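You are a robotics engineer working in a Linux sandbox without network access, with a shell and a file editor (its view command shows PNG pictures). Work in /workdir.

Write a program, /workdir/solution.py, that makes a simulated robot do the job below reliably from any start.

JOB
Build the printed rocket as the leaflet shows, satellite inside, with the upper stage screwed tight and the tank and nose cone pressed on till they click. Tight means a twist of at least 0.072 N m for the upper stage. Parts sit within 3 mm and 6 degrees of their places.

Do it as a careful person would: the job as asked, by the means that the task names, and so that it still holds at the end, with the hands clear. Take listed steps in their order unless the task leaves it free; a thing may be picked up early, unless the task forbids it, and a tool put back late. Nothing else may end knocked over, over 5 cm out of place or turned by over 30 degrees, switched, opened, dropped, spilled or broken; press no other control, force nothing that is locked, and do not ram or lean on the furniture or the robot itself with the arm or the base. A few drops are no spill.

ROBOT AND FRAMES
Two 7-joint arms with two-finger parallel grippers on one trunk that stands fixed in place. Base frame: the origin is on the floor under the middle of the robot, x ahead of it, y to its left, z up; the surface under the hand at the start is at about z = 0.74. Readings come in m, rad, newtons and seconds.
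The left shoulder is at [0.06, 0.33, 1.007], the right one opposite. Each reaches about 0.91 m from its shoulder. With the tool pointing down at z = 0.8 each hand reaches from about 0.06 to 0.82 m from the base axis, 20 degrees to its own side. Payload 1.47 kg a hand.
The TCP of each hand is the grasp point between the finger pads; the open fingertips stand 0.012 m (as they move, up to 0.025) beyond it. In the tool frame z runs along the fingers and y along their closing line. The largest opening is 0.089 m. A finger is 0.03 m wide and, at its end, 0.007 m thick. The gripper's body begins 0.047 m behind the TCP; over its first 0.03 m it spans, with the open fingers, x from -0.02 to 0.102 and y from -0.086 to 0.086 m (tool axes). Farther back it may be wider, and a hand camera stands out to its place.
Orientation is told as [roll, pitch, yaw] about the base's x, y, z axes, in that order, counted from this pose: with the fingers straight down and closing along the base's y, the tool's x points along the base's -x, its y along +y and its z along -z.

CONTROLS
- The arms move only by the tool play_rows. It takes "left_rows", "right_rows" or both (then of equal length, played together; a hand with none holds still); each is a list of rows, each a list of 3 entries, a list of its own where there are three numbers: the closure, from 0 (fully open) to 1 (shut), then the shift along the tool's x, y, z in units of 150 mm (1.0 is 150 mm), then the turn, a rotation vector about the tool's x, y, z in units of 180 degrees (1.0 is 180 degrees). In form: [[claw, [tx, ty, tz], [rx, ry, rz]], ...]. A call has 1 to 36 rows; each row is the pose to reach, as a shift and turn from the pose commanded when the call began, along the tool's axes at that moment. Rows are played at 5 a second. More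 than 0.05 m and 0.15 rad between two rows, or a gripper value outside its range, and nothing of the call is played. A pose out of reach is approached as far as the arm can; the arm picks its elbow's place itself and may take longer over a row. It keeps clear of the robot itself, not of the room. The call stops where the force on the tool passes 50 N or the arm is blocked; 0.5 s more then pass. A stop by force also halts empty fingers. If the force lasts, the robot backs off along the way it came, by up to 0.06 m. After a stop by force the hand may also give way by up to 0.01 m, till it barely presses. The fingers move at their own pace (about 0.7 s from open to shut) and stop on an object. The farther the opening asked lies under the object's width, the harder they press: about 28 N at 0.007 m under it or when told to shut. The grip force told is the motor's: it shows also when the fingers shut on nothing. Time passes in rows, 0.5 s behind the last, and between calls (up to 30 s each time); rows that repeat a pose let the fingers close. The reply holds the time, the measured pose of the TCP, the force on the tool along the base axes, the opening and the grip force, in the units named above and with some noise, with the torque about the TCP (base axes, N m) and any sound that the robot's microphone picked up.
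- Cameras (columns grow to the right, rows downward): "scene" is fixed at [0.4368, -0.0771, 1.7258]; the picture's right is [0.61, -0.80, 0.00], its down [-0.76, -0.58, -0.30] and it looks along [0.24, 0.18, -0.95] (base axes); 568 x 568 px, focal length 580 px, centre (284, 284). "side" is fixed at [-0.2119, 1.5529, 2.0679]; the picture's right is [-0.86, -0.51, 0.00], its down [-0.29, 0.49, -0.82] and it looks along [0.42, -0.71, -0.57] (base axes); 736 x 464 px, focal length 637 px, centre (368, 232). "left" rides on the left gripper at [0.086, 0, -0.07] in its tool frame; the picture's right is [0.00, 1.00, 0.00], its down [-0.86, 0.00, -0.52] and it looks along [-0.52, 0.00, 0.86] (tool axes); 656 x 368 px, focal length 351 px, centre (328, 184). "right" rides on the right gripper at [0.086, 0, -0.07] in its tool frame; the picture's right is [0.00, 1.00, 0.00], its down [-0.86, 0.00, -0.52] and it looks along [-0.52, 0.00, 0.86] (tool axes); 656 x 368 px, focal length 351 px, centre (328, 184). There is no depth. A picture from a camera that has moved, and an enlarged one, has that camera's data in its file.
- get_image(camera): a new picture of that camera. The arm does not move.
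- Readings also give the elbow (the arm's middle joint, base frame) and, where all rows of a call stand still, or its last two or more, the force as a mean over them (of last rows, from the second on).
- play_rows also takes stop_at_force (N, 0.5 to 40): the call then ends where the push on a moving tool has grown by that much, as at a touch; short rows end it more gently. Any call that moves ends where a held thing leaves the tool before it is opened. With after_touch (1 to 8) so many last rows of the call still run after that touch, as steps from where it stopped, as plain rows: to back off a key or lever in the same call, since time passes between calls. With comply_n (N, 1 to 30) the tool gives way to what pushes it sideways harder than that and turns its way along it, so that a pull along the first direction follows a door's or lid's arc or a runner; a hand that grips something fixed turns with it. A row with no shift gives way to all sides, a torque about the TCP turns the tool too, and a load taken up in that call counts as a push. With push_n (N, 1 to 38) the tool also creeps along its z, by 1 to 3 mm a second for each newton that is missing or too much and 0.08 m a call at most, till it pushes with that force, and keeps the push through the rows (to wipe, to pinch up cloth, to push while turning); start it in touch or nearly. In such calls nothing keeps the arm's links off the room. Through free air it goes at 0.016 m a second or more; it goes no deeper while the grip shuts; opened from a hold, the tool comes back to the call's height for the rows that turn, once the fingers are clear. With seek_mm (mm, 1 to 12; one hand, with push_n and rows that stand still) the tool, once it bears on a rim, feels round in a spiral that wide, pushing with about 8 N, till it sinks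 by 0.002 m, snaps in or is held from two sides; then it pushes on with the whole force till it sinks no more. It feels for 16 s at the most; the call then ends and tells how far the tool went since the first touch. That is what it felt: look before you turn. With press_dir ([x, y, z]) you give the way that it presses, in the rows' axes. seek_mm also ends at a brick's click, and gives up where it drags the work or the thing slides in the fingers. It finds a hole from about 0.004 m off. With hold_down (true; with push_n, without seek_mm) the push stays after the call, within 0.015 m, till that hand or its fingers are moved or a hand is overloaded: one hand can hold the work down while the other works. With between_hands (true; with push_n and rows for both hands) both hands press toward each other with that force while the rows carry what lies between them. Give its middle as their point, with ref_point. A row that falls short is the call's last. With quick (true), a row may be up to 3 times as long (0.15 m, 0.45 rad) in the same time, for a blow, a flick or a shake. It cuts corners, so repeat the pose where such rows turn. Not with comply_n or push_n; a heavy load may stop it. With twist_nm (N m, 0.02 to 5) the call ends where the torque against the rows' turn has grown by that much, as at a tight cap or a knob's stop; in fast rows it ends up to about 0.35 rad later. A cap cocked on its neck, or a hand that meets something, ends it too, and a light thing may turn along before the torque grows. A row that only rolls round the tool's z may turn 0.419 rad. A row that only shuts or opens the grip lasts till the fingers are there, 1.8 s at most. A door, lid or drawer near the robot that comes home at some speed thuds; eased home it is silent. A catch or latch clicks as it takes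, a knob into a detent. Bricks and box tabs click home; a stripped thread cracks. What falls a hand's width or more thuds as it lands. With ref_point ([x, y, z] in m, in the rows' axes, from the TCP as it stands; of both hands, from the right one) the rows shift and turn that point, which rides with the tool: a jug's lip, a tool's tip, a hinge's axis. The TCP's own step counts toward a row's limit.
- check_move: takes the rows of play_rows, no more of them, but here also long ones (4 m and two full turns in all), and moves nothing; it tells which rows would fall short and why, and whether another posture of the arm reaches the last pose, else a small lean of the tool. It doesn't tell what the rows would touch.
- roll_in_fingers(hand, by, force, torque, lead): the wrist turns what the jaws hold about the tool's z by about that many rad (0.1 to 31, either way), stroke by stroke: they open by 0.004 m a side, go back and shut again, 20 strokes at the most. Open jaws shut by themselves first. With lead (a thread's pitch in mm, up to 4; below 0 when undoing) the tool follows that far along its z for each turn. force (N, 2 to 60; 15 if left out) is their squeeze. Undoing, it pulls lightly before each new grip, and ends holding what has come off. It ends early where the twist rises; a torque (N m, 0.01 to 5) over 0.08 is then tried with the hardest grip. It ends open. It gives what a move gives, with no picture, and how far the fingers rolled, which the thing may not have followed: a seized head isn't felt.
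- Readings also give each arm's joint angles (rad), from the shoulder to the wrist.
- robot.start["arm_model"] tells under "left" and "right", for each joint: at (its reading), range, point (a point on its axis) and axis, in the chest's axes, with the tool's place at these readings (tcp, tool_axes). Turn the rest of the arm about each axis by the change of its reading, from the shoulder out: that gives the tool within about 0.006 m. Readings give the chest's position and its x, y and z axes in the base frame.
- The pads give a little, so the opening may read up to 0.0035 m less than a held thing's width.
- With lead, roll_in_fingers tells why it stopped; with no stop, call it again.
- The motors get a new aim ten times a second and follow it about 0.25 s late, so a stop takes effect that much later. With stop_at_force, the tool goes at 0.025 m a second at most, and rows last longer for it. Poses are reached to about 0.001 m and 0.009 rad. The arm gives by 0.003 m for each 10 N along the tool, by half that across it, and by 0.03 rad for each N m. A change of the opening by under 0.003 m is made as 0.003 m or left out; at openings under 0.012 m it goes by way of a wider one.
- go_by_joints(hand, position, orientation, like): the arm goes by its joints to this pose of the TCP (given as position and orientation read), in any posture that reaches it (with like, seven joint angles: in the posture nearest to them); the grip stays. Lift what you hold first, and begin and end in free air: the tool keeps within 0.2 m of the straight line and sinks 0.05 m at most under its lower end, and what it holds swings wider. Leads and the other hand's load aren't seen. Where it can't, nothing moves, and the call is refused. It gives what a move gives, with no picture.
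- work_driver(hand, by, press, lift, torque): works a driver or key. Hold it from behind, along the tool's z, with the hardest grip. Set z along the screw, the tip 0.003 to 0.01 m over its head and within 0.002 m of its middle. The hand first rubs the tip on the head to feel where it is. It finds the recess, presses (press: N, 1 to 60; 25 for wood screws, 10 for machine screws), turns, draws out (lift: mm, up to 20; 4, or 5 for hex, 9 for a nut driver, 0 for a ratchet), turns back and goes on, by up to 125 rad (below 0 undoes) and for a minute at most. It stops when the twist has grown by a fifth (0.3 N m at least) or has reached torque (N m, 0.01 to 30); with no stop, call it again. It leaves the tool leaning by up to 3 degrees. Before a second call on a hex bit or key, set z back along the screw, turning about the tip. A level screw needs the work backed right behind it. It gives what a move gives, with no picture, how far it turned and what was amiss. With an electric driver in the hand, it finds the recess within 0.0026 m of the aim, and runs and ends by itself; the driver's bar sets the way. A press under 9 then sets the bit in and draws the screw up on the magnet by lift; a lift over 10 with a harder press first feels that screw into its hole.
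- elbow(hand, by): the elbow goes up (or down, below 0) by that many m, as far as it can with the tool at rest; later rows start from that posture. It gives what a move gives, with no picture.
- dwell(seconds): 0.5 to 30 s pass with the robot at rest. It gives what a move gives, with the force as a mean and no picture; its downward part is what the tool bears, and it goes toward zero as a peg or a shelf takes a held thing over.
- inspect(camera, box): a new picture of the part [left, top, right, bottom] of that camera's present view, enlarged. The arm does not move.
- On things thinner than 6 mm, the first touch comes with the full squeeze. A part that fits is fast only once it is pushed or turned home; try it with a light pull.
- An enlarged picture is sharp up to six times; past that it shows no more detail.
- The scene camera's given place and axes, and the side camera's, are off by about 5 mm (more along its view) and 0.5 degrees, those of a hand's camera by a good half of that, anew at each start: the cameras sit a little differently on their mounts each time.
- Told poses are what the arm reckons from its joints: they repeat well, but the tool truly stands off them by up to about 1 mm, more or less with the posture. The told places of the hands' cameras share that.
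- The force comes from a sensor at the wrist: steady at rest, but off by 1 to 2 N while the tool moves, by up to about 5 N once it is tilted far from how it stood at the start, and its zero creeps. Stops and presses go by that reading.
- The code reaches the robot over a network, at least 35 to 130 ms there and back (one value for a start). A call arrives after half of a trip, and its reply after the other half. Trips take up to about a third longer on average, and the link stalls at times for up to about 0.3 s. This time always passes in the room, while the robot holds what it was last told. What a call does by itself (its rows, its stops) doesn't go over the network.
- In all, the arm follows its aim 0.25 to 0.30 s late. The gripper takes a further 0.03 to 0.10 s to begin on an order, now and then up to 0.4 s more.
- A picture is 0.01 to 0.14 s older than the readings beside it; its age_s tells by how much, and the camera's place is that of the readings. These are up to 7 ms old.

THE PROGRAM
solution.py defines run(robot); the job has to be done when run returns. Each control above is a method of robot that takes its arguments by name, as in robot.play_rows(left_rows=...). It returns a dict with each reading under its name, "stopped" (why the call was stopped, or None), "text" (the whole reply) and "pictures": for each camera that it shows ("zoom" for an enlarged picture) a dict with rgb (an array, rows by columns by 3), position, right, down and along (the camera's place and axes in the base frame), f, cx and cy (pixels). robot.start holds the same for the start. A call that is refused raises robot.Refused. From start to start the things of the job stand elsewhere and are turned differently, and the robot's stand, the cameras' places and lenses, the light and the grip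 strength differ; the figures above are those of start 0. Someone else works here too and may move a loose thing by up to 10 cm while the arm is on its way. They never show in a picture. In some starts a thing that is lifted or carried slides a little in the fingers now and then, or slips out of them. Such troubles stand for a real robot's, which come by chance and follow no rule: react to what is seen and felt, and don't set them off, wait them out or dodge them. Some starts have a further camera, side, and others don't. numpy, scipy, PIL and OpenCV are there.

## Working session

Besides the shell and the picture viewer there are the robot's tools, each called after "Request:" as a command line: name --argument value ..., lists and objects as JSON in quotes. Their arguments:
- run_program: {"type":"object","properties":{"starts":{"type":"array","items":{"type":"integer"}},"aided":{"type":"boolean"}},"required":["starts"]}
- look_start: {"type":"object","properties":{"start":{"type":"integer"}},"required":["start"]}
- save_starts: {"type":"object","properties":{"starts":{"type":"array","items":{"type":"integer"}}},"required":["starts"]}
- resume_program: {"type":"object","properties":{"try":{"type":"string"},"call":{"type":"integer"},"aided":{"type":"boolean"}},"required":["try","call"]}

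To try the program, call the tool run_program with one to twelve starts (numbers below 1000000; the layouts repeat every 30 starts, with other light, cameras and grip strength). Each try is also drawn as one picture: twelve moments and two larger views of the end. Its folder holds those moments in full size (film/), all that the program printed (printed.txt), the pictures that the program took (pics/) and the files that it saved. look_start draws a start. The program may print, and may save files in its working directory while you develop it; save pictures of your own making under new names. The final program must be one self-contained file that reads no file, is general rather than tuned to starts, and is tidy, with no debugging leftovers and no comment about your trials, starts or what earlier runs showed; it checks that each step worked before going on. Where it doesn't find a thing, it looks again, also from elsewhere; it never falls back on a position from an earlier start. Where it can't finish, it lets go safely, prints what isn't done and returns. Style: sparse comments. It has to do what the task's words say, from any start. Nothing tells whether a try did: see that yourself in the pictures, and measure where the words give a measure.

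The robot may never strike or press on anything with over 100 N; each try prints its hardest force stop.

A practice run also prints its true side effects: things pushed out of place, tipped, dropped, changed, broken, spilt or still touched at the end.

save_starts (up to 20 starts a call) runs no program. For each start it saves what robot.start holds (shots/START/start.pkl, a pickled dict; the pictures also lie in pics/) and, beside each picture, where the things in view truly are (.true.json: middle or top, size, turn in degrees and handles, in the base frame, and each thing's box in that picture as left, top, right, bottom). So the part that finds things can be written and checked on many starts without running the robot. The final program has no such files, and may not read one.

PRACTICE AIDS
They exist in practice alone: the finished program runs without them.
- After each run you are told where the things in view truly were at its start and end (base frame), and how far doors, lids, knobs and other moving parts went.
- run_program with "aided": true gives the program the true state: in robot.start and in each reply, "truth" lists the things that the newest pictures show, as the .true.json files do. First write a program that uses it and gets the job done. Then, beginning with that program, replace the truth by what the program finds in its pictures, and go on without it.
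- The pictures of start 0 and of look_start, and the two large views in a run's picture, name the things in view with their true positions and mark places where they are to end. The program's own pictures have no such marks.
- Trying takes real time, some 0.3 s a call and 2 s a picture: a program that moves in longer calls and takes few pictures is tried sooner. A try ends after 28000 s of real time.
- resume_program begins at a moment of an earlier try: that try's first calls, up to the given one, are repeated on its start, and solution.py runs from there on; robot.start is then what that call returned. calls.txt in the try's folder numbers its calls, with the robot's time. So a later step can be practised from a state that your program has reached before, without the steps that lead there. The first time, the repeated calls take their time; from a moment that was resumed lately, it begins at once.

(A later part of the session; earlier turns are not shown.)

```bash
cd /workdir && cat src/s3_vision.py
```

```text
# ---------------------------------------------------------------- vision

SWELL = 0.5


def ramp(x, low, high):
    return np.clip((x - low) / (high - low), 0, 1)


class View:
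    """A picture with its camera. `blockers` are (mesh, pose) pairs that may hide things."""

    def __init__(self, picture, correction=np.eye(4), blockers=()):
        self.T = frame(picture['position'], [picture[k] for k in ('right', 'down', 'along')]) @ correction
        self.f, self.centre = float(picture['f']), np.array([picture['cx'], picture['cy']]) - 0.5
        self.rgb = np.asarray(picture['rgb'], np.float32) + 4
        self.size = np.array(self.rgb.shape[1::-1])
        self.tone = cv2.GaussianBlur(np.sqrt(self.rgb), (0, 0), 0.9)
        self.grain = np.median(norm(self.tone[:, 2:] - self.tone[:, :-2])) / 2
        self.blockers = list(blockers)

    @cached_property
    def colours(self):
        """How much each pixel looks like each colour of the kit."""
        r, g, b = np.log(cv2.GaussianBlur(self.rgb, (0, 0), 0.7)).transpose(2, 0, 1)
        light, warmth = b - np.median(b), r - b - np.percentile(r - b, 70)
        plain = ramp(np.abs(r - b - 0.2), 0.7, 0.5)
        return {'red': ramp(r - g, 0.5, 0.8) * ramp(g - b, 0.7, 0.45),
                'orange': ramp(r - g, 0.4, 0.6) * ramp(g - b, 0.45, 0.7),
                'yellow': ramp(r - g, 0.6, 0.45) * ramp(g - b, 0.7, 1.0),
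                'blue': ramp(b - r, 0.3, 0.6),
                'white': ramp(light, 0.1, 0.35) * plain,
                'black': ramp(light, -0.4, -0.7) * plain,
                'grey': ramp(warmth, -0.1, -0.2) * ramp(np.abs(light + 0.15), 0.6, 0.4) * plain}

    @cached_property
    def ridges(self):
        """Sharp edges as two channels that tell their direction, modulo a half turn. Soft shadows drop out."""
        dy, dx = np.gradient(self.tone, axis=(0, 1))
        doubled = ((dx + 1j * dy) ** 2).sum(axis=2)
        slope = np.sqrt(np.abs(doubled)).astype(np.float32)
        sharp = slope - cv2.morphologyEx(slope, cv2.MORPH_OPEN, np.ones((5, 5)))
        doubled *= ramp(sharp, self.grain, self.grain + 0.3) / (slope ** 2 + 1e-9)
        return np.dstack([doubled.real, doubled.imag]).astype(np.float32)

    def stain(self, kind):
        return np.max([self.colours[c] for c in kind.colours], axis=0).astype(np.float32)

    def pixels(self, local):
        return local[..., :2] / np.maximum(local[..., 2:], 0.005) * self.f + self.centre

    def project(self, points):
        return self.pixels(apply(inv(self.T), points))

    def shows(self, px, margin=3):
        return ((px > margin) & (px < self.size - 1 - margin)).all(axis=-1)

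    def scale(self, point):
        """Pixels per metre at a point."""
        return self.f / max(0.02, apply(inv(self.T), point)[2])

    def window(self, point, radius):
        """The box of pixels, shaped like the picture, that holds a ball around a point."""
        half = np.minimum(max(31, radius * self.scale(point)) * self.size / self.size[1], self.size / 2)
        px = np.clip(self.project(point), half, self.size - half)
        return [int(v) for v in np.r_[px - half, px + half]]

    def ground(self, px, z):
        ray = self.T[:3, :3] @ np.r_[(px - self.centre) / self.f, 1]
        return self.T[:3, 3] + ray * (z - self.T[2, 3]) / min(ray[2], -1e-3)

    def silhouette(self, points, T):
        return cv2.convexHull(self.project(apply(T, points)).astype(np.float32))[:, 0]

    def outline(self, mesh, T, density, others=()):
        """Visible edge points of a mesh (in its own frame), their normals in the picture and their outer sides."""
        M = inv(self.T) @ T
        edges, outer = mesh.outline(inv(M)[:3, 3])
        a, b = self.pixels(apply(M, mesh.vertices))[edges.T]
        length = norm(b - a) * ((np.maximum(a, b) > 0) & (np.minimum(a, b) < self.size)).all(axis=1) + 1e-9
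        ends = np.cumsum(length)
        spacing = max(min(150, mesh.radius * self.scale(apply(T, mesh.middle))) / density, ends[-1] / 3000)
        s = np.arange(spacing / 2, ends[-1], spacing)
        k = np.searchsorted(ends, s)
        t = ((ends[k] - s) / length[k])[:, None]
        points = mesh.vertices[edges[k, 0]] * t + mesh.vertices[edges[k, 1]] * (1 - t)
        normals = (b - a)[k, ::-1] * (-1, 1) / length[k, None]
        local = apply(M, points)
        seen = self.shows(self.pixels(local)) & (local[:, 2] > 0.02)
        for other, U in [(mesh, T), *self.blockers, *others]:
            seen[seen] = ~other.hides(inv(self.T) @ U, local[seen])
        return points[seen], normals[seen], outer[k[seen]]

    def sees_most_of(self, mesh, T):
        local = apply(inv(self.T) @ T, mesh.points[::5])
        seen = self.shows(self.pixels(local))
        for other, U in self.blockers:
            seen &= ~other.hides(inv(self.T) @ U, local)
        return seen.mean() > 0.8

    def edges(self, px, normals, reach):
        """Distance along each normal to the nearest clear edge, and how clear that edge is."""
        s = np.arange(-int(2 * reach) - 5, int(2 * reach) + 6)
        grid, along = px[:, None] + s[:, None] * normals[:, None], normals[:, None, ::-1] * (-1, 1)
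        profile = np.mean([cv2.remap(self.tone, (grid + o * along).astype(np.float32), None, cv2.INTER_LINEAR,
                                     borderMode=cv2.BORDER_REPLICATE) for o in range(-2, 3)], axis=0)
        slope = norm(profile[:, 2:] - profile[:, :-2]) / 2
        left, mid, right, s = slope[:, 2:-4], slope[:, 3:-3], slope[:, 4:-2], s[4:-4]
        sharp = mid - np.minimum(slope[:, :-6], slope[:, 6:])
        clear = ramp(sharp, self.grain, self.grain + 0.2 + 0.05 * reach) * (mid >= right) * (mid > left)
        best = np.arange(len(px)), (clear * np.exp(-0.5 * (s / reach) ** 2)).argmax(axis=1)
        between = 0.5 * (left - right)[best] / np.minimum((left - 2 * mid + right)[best], -1e-6)
        return s[best[1]] + np.clip(between, -0.5, 0.5), clear[best]


def agreement(view, mesh, T, others=(), tolerance=0.25 * MM):
    """For each visible edge point of a mesh, how well the picture bears it out (0 to 1)."""
    points, normals, _ = view.outline(mesh, T, 45, others)
    if len(points) < 25:
        return np.zeros(25)
    slack = max(0.7, tolerance * view.scale(apply(T, mesh.middle)))
    offset, clear = view.edges(view.project(apply(T, points)), normals, slack)
    return ramp(clear, 0, 0.6) * np.exp(-0.5 * (offset / slack) ** 2)


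def fit(view, mesh, T, spread, axes=np.eye(3), others=(), reach=3 * MM):
    """Refines a pose on the picture's edges.

    `spread` tells how far off the given pose may be: mm along and degrees about `axes`.
    Shading and blur make a contour look a little wide or narrow, which is fitted along.
    """
    expected, pivot = T, pose(apply(T, mesh.middle), axes)
    stiffness = 1 / np.r_[spread * np.repeat([MM, DEG], 3), SWELL] ** 2
    scale = view.scale(pivot[:3, 3])
    finest = max(1.0, 0.25 * MM * scale)
    for step in range(12):
        within = max(finest, reach * scale * 0.7 ** step)
        points, normals, outer = view.outline(mesh, T, 50, others)
        if len(points) < 25:
            break
        M = inv(view.T) @ pivot
        arms = apply(inv(pivot) @ T, points)
        local = apply(M, arms)
        offset, clear = view.edges(view.pixels(local), normals, within)
        slope = np.c_[normals, -(normals * local[:, :2]).sum(1) / local[:, 2]] * view.f / local[:, 2:] @ M[:3, :3]
        J = np.c_[slope, np.cross(arms, slope), outer]
        weight = clear / (1 + (offset / (0.6 * within)) ** 2) / within ** 2
        drift = np.r_[to_twist(inv(pivot) @ T @ inv(expected) @ pivot), 0]
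        change = np.linalg.solve(J.T @ (J * weight[:, None]) + np.diag(stiffness),
                                 J.T @ (weight * offset) - stiffness * drift)
        T = pivot @ from_twist(change[:6]) @ inv(pivot) @ T
    return T


def match(view, mesh, poses, reach, stain, others=()):
    """Slides each pose across the picture; returns (score, pose) pairs, the best first."""
    middle = apply(poses[0], mesh.middle)
    cell = np.clip(mesh.radius / 32, 0.7 * MM, 2.5 * MM)
    zoom, half, play = 1 / (cell * view.scale(middle)), int(1.3 * mesh.radius / cell) + 4, int(reach / cell) + 1
    origin = view.project(middle)
    ridges = cv2.GaussianBlur(view.ridges, (0, 0), 1 / zoom) * np.hypot(1, 0.7 / zoom)
    features = cv2.warpAffine(np.dstack([ridges, stain]),
                              np.c_[np.eye(2) * zoom, half + play - origin * zoom], (2 * (half + play) + 1,) * 2)
    found = []
    for T in poses:
        points, normals, _ = view.outline(mesh, T, 20, others)
        if len(points) < 15:
            continue
        template = np.zeros((2 * half + 1, 2 * half + 1, 3), np.float32)
        u, v = np.clip(np.round((view.project(apply(T, points)) - origin) * zoom + half), 0, 2 * half).astype(int).T
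        wanted = (normals @ (1, 1j)) ** 2 / len(points)
        np.add.at(template[..., :2], (v, u), np.c_[wanted.real, wanted.imag])
        hull = np.round((view.silhouette(mesh.vertices, T) - origin) * zoom + half).astype(np.int32)
        inside = cv2.fillConvexPoly(np.zeros(template.shape[:2], np.float32), hull, 1)
        around = cv2.dilate(inside, np.ones((7, 7))) - inside
        template[..., 2] = 0.5 * (inside / max(1, inside.sum()) - around / max(1, around.sum()))
        _, score, _, place = cv2.minMaxLoc(cv2.matchTemplate(features.astype(np.float32), template, cv2.TM_CCORR))
        centre = apply(T, mesh.middle)
        moved = view.ground(view.project(centre) + (np.array(place) - play) / zoom, centre[2]) - centre
        found.append((score, pose(moved) @ T))
    return sorted(found, key=lambda f: -f[0])


def best_spin(view, kind, T, others=()):
    """The pose turned about its axis to where a round body's slots, key or rail fit best."""
    return max((T @ turn(EZ, a) for a in np.arange(-kind.period / 2, kind.period / 2, 4 * DEG)),
               key=lambda U: (agreement(view, kind.mesh, U, others, 0.6 * MM) - 0.4).sum())


def set_on(point, mesh, T):
    """The pose shifted so that the mesh rests on a point of the floor."""
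    return pose(point - np.r_[apply(T, mesh.middle)[:2], apply(T, mesh.vertices)[:, 2].min()]) @ T


def resting_poses(kind, rest, point):
    yaws = [0] if abs(rest[2, 2]) > 0.99 else np.arange(0, 360, 12)
    yaws = {TRAY: np.arange(0, 180, 4), FIN: np.arange(0, 360, 10), BOOSTER: np.arange(0, 360, 12)}.get(kind, yaws)
    return [set_on(point, kind.mesh, turn(EZ, yaw * DEG) @ rest) for yaw in yaws]


def settle(view, kind, T, others=(), level=2.0, mesh=None):
    """Fits a resting thing from a close guess; `level` tells how well its height is known (mm)."""
    mesh, tilt = mesh or kind.mesh, 0.2 * level if abs(T[2, 2]) > 0.995 else 4
    spread = (10, 10, level, tilt, tilt, 15)
    T = fit(view, mesh, T, spread, others=others, reach=np.clip(mesh.radius / 20, 2.5 * MM, 5 * MM))
    if mesh in (STAND.mesh, TANK.mesh, BOOSTER.mesh):
        T = fit(view, mesh, best_spin(view, kind, T, others), spread, others=others, reach=1.5 * MM)
    return Thing(kind, T, agreement(view, mesh, T, others).mean(), mesh)


def contrast(view, thing, stain):
    """How much more of its colour there is inside a thing's outline than around it."""
    hull = view.silhouette(thing.mesh.vertices, thing.T)
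    inside = cv2.fillConvexPoly(np.zeros(stain.shape, np.uint8), np.round(hull).astype(np.int32), 1)
    around = cv2.dilate(inside, np.ones((9, 9))) - cv2.dilate(inside, np.ones((3, 3)))
    return (stain * inside).sum() / max(inside.sum(), cv2.contourArea(hull), 1) - cv2.mean(stain, around)[0]


def identify(view, kind, point, others, stain):
    """The likeliest pose of a thing near a point of the floor, with its score."""
    guesses = [guess for rest in kind.rests for guess in
               match(view, kind.mesh, resting_poses(kind, rest, point), 0.8 * kind.mesh.radius, stain, others)[:2]]
    top = max([score for score, _ in guesses], default=0)
    things = [settle(view, kind, T, others) for score, T in guesses if score > max(0.45, 0.8 * top)]
    rated = [(t.quality + 0.4 * min(0.6, contrast(view, t, stain)) + 0.1 * (t.tilt < 0.1), t) for t in things]
    return max(rated, key=lambda pair: pair[0], default=(0, None))


def detect(view, counts, area, floor, known=()):
    """Finds up to so many things of each kind within an area (x0, x1, y0, y1) of the table."""
    rays = np.dstack([*np.meshgrid(*[(np.arange(n) - c) / view.f for n, c in zip(view.size, view.centre)]),
                      np.ones(view.size[::-1])]) @ view.T[:3, :3].T
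    x, y, _ = (view.T[:3, 3] + rays * (TABLE + 0.03 - view.T[2, 3]) / np.minimum(rays[..., 2:], -1e-3)).transpose(2, 0, 1)
    free = ((x > area[0]) & (x < area[1]) & (y > area[2]) & (y < area[3])).astype(np.float32)
    others, found = [(thing.mesh, thing.T) for thing in known], []

    def blank(image, thing):
        for shell in thing.mesh.shells[thing.kind is STAND:]:
            cv2.fillConvexPoly(image, np.round(view.silhouette(np.concatenate(shell.rings) * MM, thing.T)).astype(np.int32), 0)

    for thing in known:
        blank(free, thing)
    scale = view.scale(view.ground(view.size / 2, TABLE))
    for kind, count in counts.items():
        stain, radius, rated = view.stain(kind), kind.mesh.radius * scale, []
        left, surround = stain * free, cv2.blur(stain, (int(3 * radius),) * 2)
        edged = ramp(cv2.blur(norm(view.ridges) * free, (int(radius) + 1,) * 2) * radius, 0, 3) if kind is not TRAY else 1
        for _ in range(count + 4 if count else 0):
            _, strength, _, px = cv2.minMaxLoc((cv2.blur(left, (int(0.5 * radius) + 1,) * 2) - surround) * edged)
            if strength < (0.15 if kind in (FIN, BOOSTER, UPPER) else 0.3) or sum(score > 0.9 for score, _ in rated) == count:
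                break
            cv2.circle(left, px, int(0.7 * radius), 0, -1)
            point = view.ground(np.array(px), TABLE + kind.mesh.middle[2])
            score, thing = identify(view, kind, np.r_[point[:2], floor(point)], others, stain)
            if score > 0.75 and all(norm(thing.middle - t.middle) > 0.6 * kind.mesh.radius for _, t in rated):
                blank(left, thing)
                rated.append((score, thing))
        for _, thing in sorted(rated, key=lambda pair: -pair[0])[:count]:
            found.append(thing)
            if kind is not TRAY:
                others.append((thing.mesh, thing.T))
                blank(free, thing)
    return found


def mount_error(views, sightings):
    """A hand camera's offset on its mount, from poses of the stand as seen from several sides."""
    points = STAND.mesh.vertices[::25]
    first = sightings[0]

    def residuals(x):
        stand = pose((first[0, 3] + x[6], first[1, 3] + x[7], TABLE)) @ turn(EZ, bearing(first[:3, 0]) + x[8])
        misses = [apply(view.T @ from_twist(x[:6]) @ inv(view.T) @ T @ turn(EZ, np.pi * (T[:3, 0] @ first[:3, 0] < 0)), points)
                  - apply(stand, points) for view, T in zip(views, sightings)]
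        return np.r_[np.ravel(misses) / MM, x[:3] / (4 * MM), x[3:6] / (0.4 * DEG)]

    return from_twist(least_squares(residuals, np.zeros(9), x_scale=MM).x[:6])
```

```bash
cd /workdir && cat src/s4_arm.py src/s5_plan.py
```

```text
# ---------------------------------------------------------------- arms

DOWN = pose(axes=np.diag([-1.0, 1.0, -1.0]))
OPEN = 0.0888


class Setback(Exception):
    """A step did not work out; the robot is fit to go on."""


def fingertip(width):
    """How far the fingertips stand beyond the TCP; they swing forward as they close."""
    return np.sqrt(0.055 ** 2 - (width / 2 - 0.009) ** 2) - 0.030


@lru_cache(None)
def gripper(width_mm):
    """Boxes (x0, x1, y0, y1, z0, z1 in mm) around the hand, those of the fingers first."""
    half, tip = width_mm / 2, fingertip(width_mm * MM) / MM
    finger = [(16, half, half + 7, tip - 40, tip), (9, half, half + 14, tip - 42, tip - 9),
              (14, half, half + 19, -55, tip - 40), (7, half, half + 32, -75, tip - 49),
              (7, half, 54 + 0.39 * width_mm, -75, tip - 60)]
    return [(-x, x, *sorted((s * y0, s * y1)), z0, z1) for x, y0, y1, z0, z1 in finger for s in (1, -1)] + [
        (-28, 28, -53, 53, -100, -47), (-39, 39, -53, 53, -200, -85),
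        (30, 114, -13, 13, -130, -67), (-59, -30, -18, 18, -121, -83)]


@lru_cache(None)
def finger_mesh(width_mm):
    return Mesh(*[block(*box) for box in gripper(width_mm)[:6]])


@lru_cache(None)
def gripper_points(width_mm):
    grids = [product(*[np.linspace(a, b, int((b - a) / 9) + 2) for a, b in np.reshape(box, (3, 2))])
             for box in gripper(width_mm)]
    return np.array([point for grid in grids for point in grid]) * MM


class Chain:
    """One arm's kinematics, from the model that the robot tells."""

    def __init__(self, model, chest):
        self.at, self.limits = np.array(model['at']), np.array(model['range'])
        self.points = apply(chest, model['point'])
        self.axes = np.array([unit(a) for a in model['axis']]) @ chest[:3, :3].T
        self.tool = chest @ frame(model['tcp'], model['tool_axes'])
        self.shoulder = self.points[0]
        self.side = np.sign(self.shoulder[1])

    def forward(self, q):
        """The tool's pose, and each joint's place and axis."""
        R, t = np.eye(3), np.zeros(3)
        points, axes = np.empty((7, 3)), np.empty((7, 3))
        for i, step in enumerate(rot(self.axes * (q - self.at)[:, None])):
            points[i], axes[i] = R @ self.points[i] + t, R @ self.axes[i]
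            R = R @ step
            t = points[i] - R @ self.points[i]
        return pose(t, R) @ self.tool, points, axes

    def solve(self, T, seed):
        """Joint angles for a pose, with the third joint left as in the seed; None if out of range."""
        q, free = np.array(seed, float), [0, 1, 3, 4, 5, 6]
        for _ in range(25):
            now, points, axes = self.forward(q)
            error = np.r_[T[:3, 3] - now[:3, 3], 0.3 * rotvec(T[:3, :3] @ now[:3, :3].T)]
            if np.abs(error).max() < 2e-4:
                q = wrap(q)
                margin = min((q - self.limits[:, 0]).min(), (self.limits[:, 1] - q).min())
                return q if margin > 0.1 and q[3] > 0.6 else None
            J = np.c_[np.cross(axes, now[:3, 3] - points), 0.3 * axes][free].T
            step = J.T @ np.linalg.solve(J @ J.T + 1e-4 * np.eye(6), error)
            q[free] += step / max(1.0, np.abs(step).max() / 0.6)
        return None

    def postures(self, T):
        """Elbow-up postures that reach a pose, the plainest first."""
        wrist = apply(T, (0, 0, -0.247)) - self.shoulder
        if not 0.18 < norm(wrist) < 0.73:
            return
        for swivel in (0.0, -0.6, 0.6, -1.1, 1.1):
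            seed = np.array([-self.side * bearing(wrist), 0.5, swivel, 1.6, 0, 1.1, 0])
            seed[6] = -self.side * bearing(self.forward(seed)[0][:3, :3].T @ T[:3, 0])
            q = self.solve(T, seed)
            if q is not None:
                yield q

    def reaches(self, *poses):
        """A posture for the first pose from which the others are a short move away, or None."""
        for q in self.postures(poses[0]):
            rest = [self.solve(T, q) for T in poses[1:]]
            if all(other is not None and np.abs(other - q).max() < 1.0 for other in rest):
                return q
        return None


class Arm:
    def __init__(self, robot, readings, name):
        self.robot, self.readings, self.name = robot, readings, name
        self.chain = Chain(readings['arm_model'][name], frame(readings['chest position'], readings['chest axes']))
        self.aim, self.claw = self.T, 0.0
        self.lens = View(robot.start['pictures'][name])
        self.mount = inv(self.T) @ self.lens.T
        self.correction, self.calibrated = np.eye(4), False
        self.load, self.grasp, self.grip_width = None, None, 0.0
        self.parked, self.clicked = False, False

    def reading(self, what):
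        return np.array(self.readings[f'{self.name}_{what}'], float)

    @property
    def T(self):
        axes = Rotation.from_euler('xyz', self.reading('orientation')).as_matrix()
        return pose(self.reading('position'), axes) @ DOWN

    @property
    def joints(self):
        return self.reading('joint angles')

    @property
    def width(self):
        return float(np.clip(self.reading('width'), 0, OPEN))

    @property
    def holding(self):
        return self.load is not None and self.width > max(0.45 * self.grip_width, (1 - self.claw) * OPEN + 1.5 * MM)

    @property
    def held(self):
        """The load as a thing in the room. `grasp` is the tool's pose in the load's frame."""
        return Thing(self.load, self.T @ inv(self.grasp))

    def call(self, control, **arguments):
        try:
            reply = getattr(self.robot, control)(**arguments)
        except self.robot.Refused as refusal:
            raise Setback(f'{control} was refused: {refusal}') from refusal
        self.readings.update({k: v for k, v in reply.items() if k.startswith(('left_', 'right_'))})
        self.clicked |= any(sound in str(reply.get('heard')) for sound in ('snap', 'click'))
        return reply

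    def arrived(self, reply, target):
        """Keeps track of the commanded pose, from which rows are counted, and of the load."""
        self.parked = False
        miss = to_twist(inv(target) @ self.T)
        self.aim = self.T if reply['stopped'] or norm(miss[:3]) > 3 * MM else target @ from_twist(miss / 2)
        if self.load and not self.holding:
            kind, self.load = self.load, None
            raise Setback(f'the {kind.name} slipped out of the fingers')
        return reply

    def glide(self, target, step=0.03, rest=0, **options):
        """Moves the tool in a straight line, `step` metres a row."""
        twist = to_twist(inv(self.aim) @ target)
        count = int(min(36 - rest, max(norm(twist[:3]) / step, norm(twist[3:]) / 0.12) + 0.999)) or 1
        rows = [[self.claw, list(twist[:3] * k / count / 0.15), list(twist[3:] * k / count / np.pi)]
                for k in [*range(1, count + 1), *[count] * rest]]
        return self.arrived(self.call('play_rows', **{f'{self.name}_rows': rows}, **options), target)

    def rise(self, height, **options):
        return self.glide(shift(z=height) @ self.aim, **options)

    def swing_to(self, q, splits=2):
        """Goes by the joints to a posture, in shorter legs where the robot refuses the whole way."""
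        target = self.chain.forward(q)[0]
        orientation = Rotation.from_matrix((target @ DOWN)[:3, :3]).as_euler('xyz')
        try:
            reply = self.call('go_by_joints', hand=self.name, position=list(target[:3, 3]),
                              orientation=list(orientation), like=list(q))
        except Setback:
            if not splits:
                raise
            reply = self.swing_to((self.joints + q) / 2, splits - 1)
            return reply if reply['stopped'] else self.swing_to(q, splits - 1)
        return self.arrived(reply, target)

    def set_width(self, width):
        self.claw = float(np.clip(1 - width / OPEN, 0, 1))
        return self.call('play_rows', **{f'{self.name}_rows': [[self.claw, [0, 0, 0], [0, 0, 0]]]})

    def look(self, point=None, radius=0.0):
        """A picture from the hand's camera, enlarged around a point if one is given."""
        if point is None:
            picture = self.call('get_image', camera=self.name)['pictures'][self.name]
        else:
            self.lens.T = self.T @ self.mount @ self.correction
            picture = self.call('inspect', camera=self.name, box=self.lens.window(point, radius))['pictures']['zoom']
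        return View(picture, self.correction, [(finger_mesh(round(self.width / MM)), self.T)])
# ---------------------------------------------------------------- planning

def floor_level(things, points):
    """The height of the table, tray floor or stand's foot under points."""
    level = np.full(np.shape(points)[:-1], TABLE)
    for thing in things:
        if thing.kind in (TRAY, STAND):
            local = np.abs(apply(inv(thing.T), points)[..., :2])
            on = (local < (0.12, 0.11)).all(axis=-1) if thing.kind is TRAY else norm(local) < 0.065
            level = np.where(on, TABLE + (TRAY_FLOOR if thing.kind is TRAY else 11 * MM), level)
    return level


class Space:
    """What a hand has to keep clear of: things, the floor, and the leaflet leaning back behind the trays."""

    def __init__(self, things, back, extra=()):
        self.things, self.back, self.extra = things, back, extra
        self.points = np.concatenate([[(9, 9, 9)], *[apply(t.T, t.mesh.points) for t in things], *extra])
        self.tree = cKDTree(self.points)

    def above_floor(self, points):
        return (points[:, 2] - floor_level(self.things, points)).min()

    def before_leaflet(self, points):
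        return ((self.back - points[:, 0]) * np.cos(28 * DEG) + (points[:, 2] - TABLE) * np.sin(28 * DEG)).min()

    def hand_gaps(self, T, width):
        """The hand's distance from the nearest obstacle and from the floor."""
        boxes = np.reshape(gripper(round(width / MM)), (-1, 3, 2)) * MM
        corners = apply(T, boxes[:, range(3), list(product((0, 1), repeat=3))].reshape(-1, 3))
        local = apply(inv(T), self.points[norm(self.points - apply(T, (0, 0, -0.06))) < 0.16])[:, None]
        outside = np.maximum(np.maximum(boxes[..., 0] - local, local - boxes[..., 1]), 0)
        nearest = np.sqrt((outside ** 2).sum(axis=2).min(initial=1.0))
        return min(nearest, self.before_leaflet(corners)), self.above_floor(corners)

    def load_gap(self, mesh, T):
        points = apply(T, mesh.points[::3])
        return min(self.tree.query(points, distance_upper_bound=0.05)[0].min(),
                   self.above_floor(points), self.before_leaflet(points))

    def gap(self, arm, q, width):
        """The least clearance of arm, hand and load in a posture."""
        T, joints, _ = arm.chain.forward(q)
        limb = np.r_[np.linspace(joints[3], joints[5], 8), np.linspace(joints[5], joints[6], 4)]
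        gaps = [self.tree.query(limb)[0].min(), self.above_floor(limb), self.before_leaflet(limb)]
        gaps = [min(gaps) - 0.065, *self.hand_gaps(T, width)]
        return min(gaps + [self.load_gap(arm.load.mesh, T @ inv(arm.grasp))] if arm.load else gaps)


def raised(chain, q, z):
    """The posture with the tool lifted to a height, drawn in toward the shoulder where it has to be."""
    T = chain.forward(q)[0]
    if T[2, 3] > z - 5 * MM:
        return q
    inward = unit((chain.shoulder - T[:3, 3]) * (1, 1, 0))
    for draw in np.arange(0, 0.15, 0.02):
        lifted = chain.solve(pose(inward * draw + EZ * (z - T[2, 3])) @ T, q)
        if lifted is not None and np.abs(lifted - q).max() < 1.5:
            return lifted
    return q


def route(arm, goal, space, margin=12 * MM):
    """Postures that lead to a goal posture over the lowest clear path, or None."""
    start, width = arm.joints, arm.width
    ends = [(arm.chain.forward(q)[0][:3, 3], space.gap(arm, q, width)) for q in (start, goal)]

    def clear(q):
        here = arm.chain.forward(q)[0][:3, 3]
        needed = min(margin, *[0.7 * gap + 0.1 * norm((here - place)[:2]) for place, gap in ends])
        return space.gap(arm, q, width) >= needed

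    low = min(place[2] for place, _ in ends)
    for lift in (0, 0.02, 0.04, 0.06, 0.09, 0.12, 0.16, 0.2, 0.25):
        path = [start, raised(arm.chain, start, low + lift), raised(arm.chain, goal, low + lift), goal]
        legs = [(a, b) for a, b in zip(path, path[1:]) if a is not b]
        if all(clear(q) for a, b in legs for q in np.linspace(a, b, int(norm((b - a)[:6]) * 30 + abs(b - a)[6] * 7) + 3)[1:-1]):
            return [b for _, b in legs]
    return None


Grasp = namedtuple('Grasp', 'cost G hold opening')


def grasp_poses(holds):
    for hold in holds:
        for spin, pitch in product(hold.spins, hold.pitches):
            yield hold, (pose(np.array(hold.point) * MM) @ turn(EZ, spin * DEG) @ DOWN @ turn(EY, pitch * DEG)
                         @ shift(z=hold.depth * MM - fingertip(hold.width * MM)))


def grasps(arm, thing, holds, space, down):
    """Grasps of a thing that have room for the hand and point about `down`, the most convenient first."""
    options = []
    for hold, G in grasp_poses(holds):
        T = thing.T @ G
        tilt = angle_between(T[:3, 2], down)
        for spare in (14 * MM, 7 * MM) if tilt < 36 * DEG else ():
            opening = hold.width * MM + spare
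            gap, height = space.hand_gaps(T, opening)
            if gap > 1.2 * MM and height > -1.5 * MM:
                gap = min(gap, *[space.hand_gaps(T @ shift(z=-back), opening)[0] for back in (0.02, 0.045)])
                outward = unit((T[:3, 3] - arm.chain.shoulder)[:2])
                cost = (tilt / (12 * DEG) + 8 * MM / (gap + 0.1 * MM) + 4 * MM / spare
                        + 0.4 * apart(T, arm.T)[1] + 2 * ramp(-T[:2, 0] @ outward, 0.7, 1))
                if gap > 1.2 * MM:
                    options.append(Grasp(cost, G, hold, opening))
    return sorted(options, key=lambda grasp: grasp.cost)


def choose_grasp(arm, thing, holds, space, usable, down=-EZ):
    """A grasp that is usable for what follows, and the posture from which the hand comes in; or None."""
    whole, alone = Space([*space.things, thing], space.back, space.extra), Space([thing], 9)
    for grasp in grasps(arm, thing, holds, space, down)[:60]:
        T = thing.T @ grasp.G
        hovers = (T @ shift(z=-back) for back in np.arange(0.04, 0.11, 0.01))
        hover = next((H for H in hovers if min(*whole.hand_gaps(H, grasp.opening), alone.hand_gaps(H, 0)[0]) > 12 * MM), None)
        q = None if hover is None else arm.chain.reaches(hover, T, shift(z=0.025) @ T)
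        if q is not None and whole.gap(arm, q, grasp.opening) > 8 * MM and usable(arm, grasp.G, grasp.hold.width * MM):
            return grasp, q
    return None
```

```bash
cd /workdir && cat src/s6_job.py src/s7_hands.py
```

```text
# ---------------------------------------------------------------- the workplace

SEARCH_ORDER = (TANK, CONE, FIN, SATELLITE, UPPER, BOOSTER, COLLAR)


class Workplace:
    """Knows what is where, and moves the hands among it."""

    def __init__(self, robot):
        readings = dict(robot.start)
        self.arms = [Arm(robot, readings, name) for name in ('left', 'right')]
        self.trays, self.loose, self.rocket, self.mounted = [], [], None, []
        self.back, self.site = 0.9, np.array([0.42, 0.0, TABLE])
        self.scene_offset, self.stale = np.zeros(3), True

    def other(self, arm):
        return self.arms[arm is self.arms[0]]

    def nearer_arm(self, point):
        return self.arms[int(point[1] < 0)]

    @property
    def things(self):
        return self.loose + [self.rocket] if self.rocket else self.loose

    def space(self, arm, without=None):
        things, other = [t for t in self.trays + self.things if t is not without], self.other(arm)
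        if other.parked:
            return Space(things, self.back)
        load = [apply(other.held.T, other.load.mesh.points)] if other.load and without is None else []
        return Space(things, self.back, [apply(other.T, gripper_points(round(other.width / MM))), *load])

    def around(self, thing):
        """The things that may hide a thing from a camera."""
        near = self.things + [arm.held for arm in self.arms if arm.load]
        return [(t.mesh, t.T) for t in near if 1e-6 < norm(t.middle - thing.middle) < 0.25]

    def floor(self, point):
        return float(floor_level(self.trays + self.things, point))

    # ------------------------------------------------------------ moving about

    def travel(self, arm, goal):
        path = route(arm, goal, self.space(arm))
        if path is None:
            raise Setback('found no clear way')
        for q in path:
            if np.abs(q - arm.joints).max() < 0.3 and abs(q[2] - arm.joints[2]) < 0.1:
                reply = arm.glide(arm.chain.forward(q)[0])
            else:
                reply = arm.swing_to(q)
            if reply['stopped']:
                raise Setback(f'stopped on the way: {reply["stopped"]}')

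    def park(self, arm):
        if not arm.parked:
            side = arm.chain.side
            self.travel(arm, next(arm.chain.postures(shift(0.33, 0.55 * side, 1.02) @ turn(EZ, -1.2 * side) @ DOWN)))
            arm.parked = True

    def park_both(self):
        for arm in self.arms:
            self.park(arm)

    def view_from_above(self, point, distance, avoid=()):
        """Brings an empty hand's camera over a point, from a side other than those to avoid; returns the arm."""
        arm = self.nearer_arm(point)
        arm = self.other(arm) if arm.load else arm
        self.park(self.other(arm))
        space, options = self.space(arm), []
        for yaw, pitch in product(range(0, 360, 30), (16, 0)):
            T = turn(EZ, yaw * DEG) @ DOWN @ turn(EY, pitch * DEG)
            camera = T @ arm.mount
            T[:3, 3] = point - distance * camera[:3, 2] - camera[:3, 3]
            q = next(arm.chain.postures(T), None)
            if q is not None and all(apart(T, U)[1] > 1.0 for U in avoid):
                options.append((np.abs(q - arm.joints).max() + 3 * abs(q[2]) - pitch / 16, q))
        for _, q in sorted(options, key=lambda option: option[0]):
            if space.gap(arm, q, arm.width) > 0.03:
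                self.travel(arm, q)
                return arm
        return None

    def views_of(self, point, distance, sides=2):
        """Pictures of a point from several sides, each taken when it is asked for."""
        tried = []
        while len(tried) < sides and (arm := self.view_from_above(point, distance, tried)):
            tried.append(arm.T)
            yield arm.look()

    # ------------------------------------------------------------ finding things

    def scene(self, whole=None, point=None, radius=0.0):
        """The scene camera's picture, or a part of the whole one, enlarged."""
        if whole is None:
            picture = self.arms[0].call('get_image', camera='scene')['pictures']['scene']
        else:
            box = whole.window(point, radius)
            picture = self.arms[0].call('inspect', camera='scene', box=box)['pictures']['zoom']
        return View({**picture, 'position': picture['position'] + self.scene_offset})

    def missing(self):
        placed = [kind for kind, _ in self.mounted] + [t.kind for t in self.loose] + [arm.load for arm in self.arms]
        return {kind: KIT[kind] - placed.count(kind) for kind in SEARCH_ORDER if KIT[kind] > placed.count(kind)}

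    def gather(self, view, point, radius):
        """Adds the missing parts that a picture shows around a point."""
        area = point[0] - radius, min(point[0] + radius, self.back + 0.01), point[1] - radius, point[1] + radius
        self.loose += detect(view, self.missing(), area, self.floor, self.things)

    def survey(self):
        """Finds everything anew in the scene camera, with the arms out of its way."""
        self.park_both()
        whole, area = self.scene(), (0.25, 0.9, -0.55, 0.55)
        self.trays = detect(whole, {TRAY: 2}, area, lambda point: TABLE) or self.trays
        if self.rocket is None:
            self.rocket = next(iter(detect(whole, {STAND: 1}, area, lambda point: TABLE)), None)
        if self.trays and not self.mounted:
            xs = np.concatenate([apply(t.T, t.mesh.vertices)[:, 0] for t in self.trays])
            self.back = max(xs.max(), self.rocket.T[0, 3] + 0.065 if self.rocket else 0)
            self.site[0] = np.clip(xs.min() - 0.115, 0.39, 0.47)
        self.loose, self.stale = [], False
        tiles = [self.site + (x, y, 0) for x, y in product((-0.02, 0.24), (0, 0.24, -0.24, 0.46, -0.46))]
        for point in [tray.middle for tray in self.trays] + tiles:
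            if self.missing() and whole.shows(whole.project(point), -50):
                self.gather(self.scene(whole, point, 0.18), point, 0.14)

    def search(self, kind):
        """Looks for the missing parts of a kind: with the scene camera, then with the hands' from two sides."""
        if self.stale:
            self.survey()
        places = sorted((t.middle for t in self.trays), key=lambda p: -p[1] if kind in (FIN, BOOSTER) else p[1])
        for place in places + [self.site + (x, y, 0) for x, y in product((0, 0.22), (0, 0.25, -0.25))]:
            views = self.views_of(place, 0.3)
            while kind in self.missing() and (view := next(views, None)):
                self.gather(view, place, 0.16)

    def refind(self, view, thing, reach, level=0.7, yaws=(0,)):
        """Brings a resting thing's pose up to date if a picture shows it near the known one."""
        others, T = self.around(thing), thing.T
        floor = TABLE if thing.kind is STAND else self.floor(thing.middle)
        if abs(apply(T, thing.mesh.vertices)[:, 2].min() - floor) < 8 * MM:
            T = swing(T[:3, 2], EZ) @ T if thing.tilt < 4 * DEG else T
            T = set_on(np.r_[thing.middle[:2], floor], thing.mesh, T)
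        poses = [turned_about(thing.middle, turn(EZ, yaw * DEG), T) for yaw in yaws]
        for _, T in match(view, thing.mesh, poses, reach, view.stain(thing.kind), others)[:2]:
            seen = settle(view, thing.kind, T, others, level, thing.mesh)
            if seen.quality > 0.5:
                thing.T, thing.quality = seen.T, seen.quality
                return True
        return False

    def lose(self, thing):
        self.loose = [t for t in self.loose if t is not thing]
        self.rocket = None if thing is self.rocket else self.rocket
# ---------------------------------------------------------------- taking hold

class Hands(Workplace):
    """Picks, passes and carries. `usable(arm, G, width)` tells whether a grasp will do for what follows."""

    def plan_pick(self, arm, thing, usable):
        def passable(giver, G, width):
            return self.plan_pass(giver, thing.kind, G, width, usable) is not None

        space = Space([t for t in self.trays + self.things if t is not thing], self.back)
        for holds, test in ((thing.kind.holds, usable), (thing.kind.passes, passable)):
            for hand in (arm, self.other(arm)):
                if choice := choose_grasp(hand, thing, holds, space, test):
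                    return hand, *choice
        raise Setback(f'found no way to take the {thing.kind.name}')

    def pick(self, thing, usable):
        """Grips a resting thing and lifts it clear; returns the arm."""
        arm, looked = self.nearer_arm(thing.middle), False
        for _ in range(5):
            arm, grasp, q = self.plan_pick(arm, thing, usable)
            distance, angle = apart(arm.chain.forward(q)[0], arm.T)
            if looked and distance < 11 * MM and angle < 15 * DEG:
                break
            self.park(self.other(arm))
            arm.set_width(grasp.opening)
            self.travel(arm, q)
            view, looked = arm.look(), True
            if not self.refind(view, thing, 30 * MM, 0.7 if arm.calibrated else 4.0):
                self.lose(thing)
                raise Setback(f'the {thing.kind.name} is no longer where it was')
            for near in self.loose:
                if near is not thing and norm(near.middle - thing.middle) < 0.1 and view.sees_most_of(near.mesh, near.T):
                    self.refind(view, near, 12 * MM)
        else:
            raise Setback(f'the {thing.kind.name} keeps moving')
        self.lose(thing)
        self.grip(arm, thing, grasp)
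        space = self.space(arm)
        lift = next((h for h in np.arange(0.02, 0.09, 0.01) if space.load_gap(thing.mesh, shift(z=h) @ thing.T) > 12 * MM), 0.09)
        if arm.rise(lift, step=5 * MM, stop_at_force=30 if thing.kind is STAND else 8)['stopped']:
            self.release(arm)
            raise Setback(f'the {thing.kind.name} is stuck')
        return arm

    def grip(self, arm, thing, grasp):
        """Comes in from the hovering pose, feeling for anything in the way, and shuts the fingers."""
        target = thing.T @ grasp.G
        if abs(arm.width - grasp.opening) > 3 * MM:
            arm.set_width(grasp.opening)
        hover = target @ shift(z=apply(inv(target), arm.T[:3, 3])[2])
        if apart(hover, arm.T)[0] > 2 * MM or apart(hover, arm.T)[1] > 2 * DEG:
            arm.glide(hover)
        arm.glide(target, step=5 * MM, stop_at_force=5)
        if apply(inv(target), arm.T[:3, 3])[2] > -3 * MM:
            arm.set_width(grasp.hold.shut * MM)
            if abs(arm.width - grasp.hold.width * MM) < min(4.5 * MM, 0.7 * grasp.hold.width * MM):
                off_centre = apply(inv(arm.T) @ thing.T, np.array(grasp.hold.point) * MM)[1]
                arm.load, arm.grip_width = thing.kind, arm.width
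                arm.grasp = inv(thing.T) @ arm.T @ shift(y=off_centre)
                return
            arm.set_width(grasp.opening)
        arm.glide(hover)
        raise Setback(f'missed the {thing.kind.name}')

    def release(self, arm):
        arm.load = None
        if arm.width < arm.grip_width + 8 * MM:
            arm.set_width(arm.grip_width + 12 * MM)
        arm.glide(arm.aim @ shift(z=-0.05))

    def measure_load(self, arm, view):
        """Finds how the load sits in the fingers, where it may have slid, swung or rolled."""
        held, pinch = arm.held, arm.T @ shift(z=fingertip(arm.width) - 5 * MM)
        others = self.around(held)

        def slid(xs, zs, pitches):
            return [pinch @ shift(x * MM, 0, z * MM) @ turn(EY, pitch * DEG) @ inv(pinch) @ held.T
                    for x, z, pitch in product(xs, zs, pitches)]

        def better(best, guesses, spread=(5, 0.5, 5, 1, 8, 3), reach=2.5 * MM, penalty=0.05):
            poses = [fit(view, held.mesh, guess, spread, pinch[:3, :3], others, reach) for guess in guesses]
            return max([best] + [(agreement(view, held.mesh, T, others).mean() - penalty, T) for T in poses],
                       key=lambda pair: pair[0])

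        best = better((0, held.T), [held.T], (0.4, 0.4, 0.4, 0.5, 1, 1), 1.5 * MM, 0)
        best = better(best, slid((0, -3, 3), (0, 3.5), (0, -6, 6)))
        if best[0] < 0.6:
            best = better(best, slid((0, -7, 7), (0, 7, 12), (0, -14, 14, -28, 28)))
        if held.kind in (TANK, BOOSTER):
            best = better(best, [best_spin(view, held.kind, best[1], others)])
        quality, T = best
        if quality < 0.4:
            raise Setback(f'cannot see how the {held.kind.name} sits in the fingers')
        if not held.kind.period:
            T = pose(T[:3, 3]) @ swing(held.T[:3, 2], T[:3, 2]) @ pose(axes=held.T[:3, :3])
        arm.grasp = inv(T) @ arm.T
        return quality

    # ------------------------------------------------------------ from hand to hand

    def plan_pass(self, giver, kind, G, width, usable):
        """A posture in which a part held with grasp G points its top at the other hand, or None."""
        taker, side = self.other(giver), giver.chain.side
        room = Space(self.trays + self.things, self.back)
        half = angle_between(G[:3, 2], -EZ) / 2
        tool = max((turn(EX, -side * half) @ turn(EZ, a * DEG) @ DOWN for a in range(0, 360, 30)),
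                   key=lambda T: 0.02 * T[0, 0] - side * (T @ inv(G))[1, 2])
        spots = [(0.16, 0, 0.14), (0.16, 0, 0.19), (0.11, 0, 0.26), (0, 0, 0.33)]
        for spot, lean in product(spots, (20, 0)):
            T = pose(self.site + spot) @ turn(EY, -lean * DEG) @ tool
            thing, q = Thing(kind, T @ inv(G)), giver.chain.reaches(T, T @ shift(z=-0.05))
            if q is None or min(room.gap(giver, q, width), room.load_gap(kind.mesh, thing.T)) < 0.025:
                continue
            space = Space(room.things, self.back, [apply(T, gripper_points(round(width / MM)))])
            if choose_grasp(taker, thing, kind.holds, space, usable, -thing.T[:3, 2]):
                return q
        return None

    def pass_over(self, giver, usable):
        """Lets the other hand take the load by its top; returns that arm."""
        taker, kind = self.other(giver), giver.load
        self.measure_load(giver, giver.look(giver.held.middle, 0.05))
        q = self.plan_pass(giver, kind, giver.grasp, giver.grip_width, usable)
        if q is None:
            raise Setback(f'found no way to pass the {kind.name} over')
        self.travel(giver, q)
        self.measure_load(giver, giver.look(giver.held.middle, 0.05))
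        thing = giver.held
        for looks in range(4):
            choice = choose_grasp(taker, thing, kind.holds, self.space(taker, thing), usable, -thing.T[:3, 2])
            if choice is None:
                raise Setback(f'found no way to take the {kind.name} over')
            grasp, q = choice
            distance, angle = apart(taker.chain.forward(q)[0], taker.T)
            if looks and distance < 15 * MM and angle < 15 * DEG:
                break
            taker.set_width(grasp.opening)
            self.travel(taker, q)
            view, fingers = taker.look(), [(finger_mesh(round(giver.width / MM)), giver.T)]
            thing.T = fit(view, kind.mesh, thing.T, (2, 2, 2, 2, 2, 4), others=fingers)
            if kind is TANK:
                thing.T = fit(view, kind.mesh, best_spin(view, kind, thing.T, fingers), (1, 1, 1, 1, 1, 4), others=fingers)
            giver.grasp = inv(thing.T) @ giver.T
        self.grip(taker, thing, grasp)
        self.release(giver)
        self.park(giver)
        return taker

    # ------------------------------------------------------------ carrying

    def reachable_places(self, arm, G, width, places, hover, space):
        """Those places where the hand has room, each with its cost and the posture that hovers over it."""
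        for place in places:
            T = place @ G
            gap, height = space.hand_gaps(T, width + 12 * MM)
            q = arm.chain.reaches(place @ hover @ G, T) if gap > 1 * MM and height > -1.5 * MM else None
            if q is not None:
                yield (np.abs(q - arm.joints).max() + 3 * abs(q[2]) + 3 * ramp(abs(q[6]), 2.2, 3) + 20 * MM / gap), place, q

    def carry(self, arm, places, hover):
        """Lets the load hover over the most convenient of several places; returns that place."""
        self.park(self.other(arm))
        options = list(self.reachable_places(arm, arm.grasp, arm.grip_width, places, hover, self.space(arm)))
        if not options:
            raise Setback(f'cannot reach a place for the {arm.load.name}')
        _, place, q = min(options, key=lambda option: option[0])
        self.travel(arm, q)
        return place

    def set_down(self, arm, points, yaws=range(0, 360, 30)):
        """Sets the load down on the first free one of several points: upright if it is held so, else as it hangs."""
        kind, space = arm.load, self.space(arm)
        rest = np.eye(4) if arm.grasp[2, 2] < -0.7 else DOWN @ inv(arm.grasp)
        free = [p for p in points if space.tree.query(p + EZ * 0.015)[0] > kind.mesh.radius + 0.015]
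        places = [set_on(p, kind.mesh, turn(EZ, yaw * DEG) @ rest) for p in free[:1] for yaw in yaws]
        places = [shift(z=max(0, -space.hand_gaps(T @ arm.grasp, arm.grip_width)[1])) @ T for T in places]
        place = self.carry(arm, places, pose(0.02 * rest[2, :3]))
        arm.glide(shift(z=-8 * MM) @ place @ arm.grasp, step=2 * MM, stop_at_force=8 if kind is STAND else 3)
        thing = arm.held
        self.release(arm)
        return thing

    def put_aside(self, arm):
        points = [self.site + (x, arm.chain.side * y, 0) for y, x in product((0.2, 0.28, 0.36), (0, -0.06))]
        thing = self.set_down(arm, points)
        if thing.kind is STAND:
            self.rocket = thing
        else:
            self.loose.append(thing)
```

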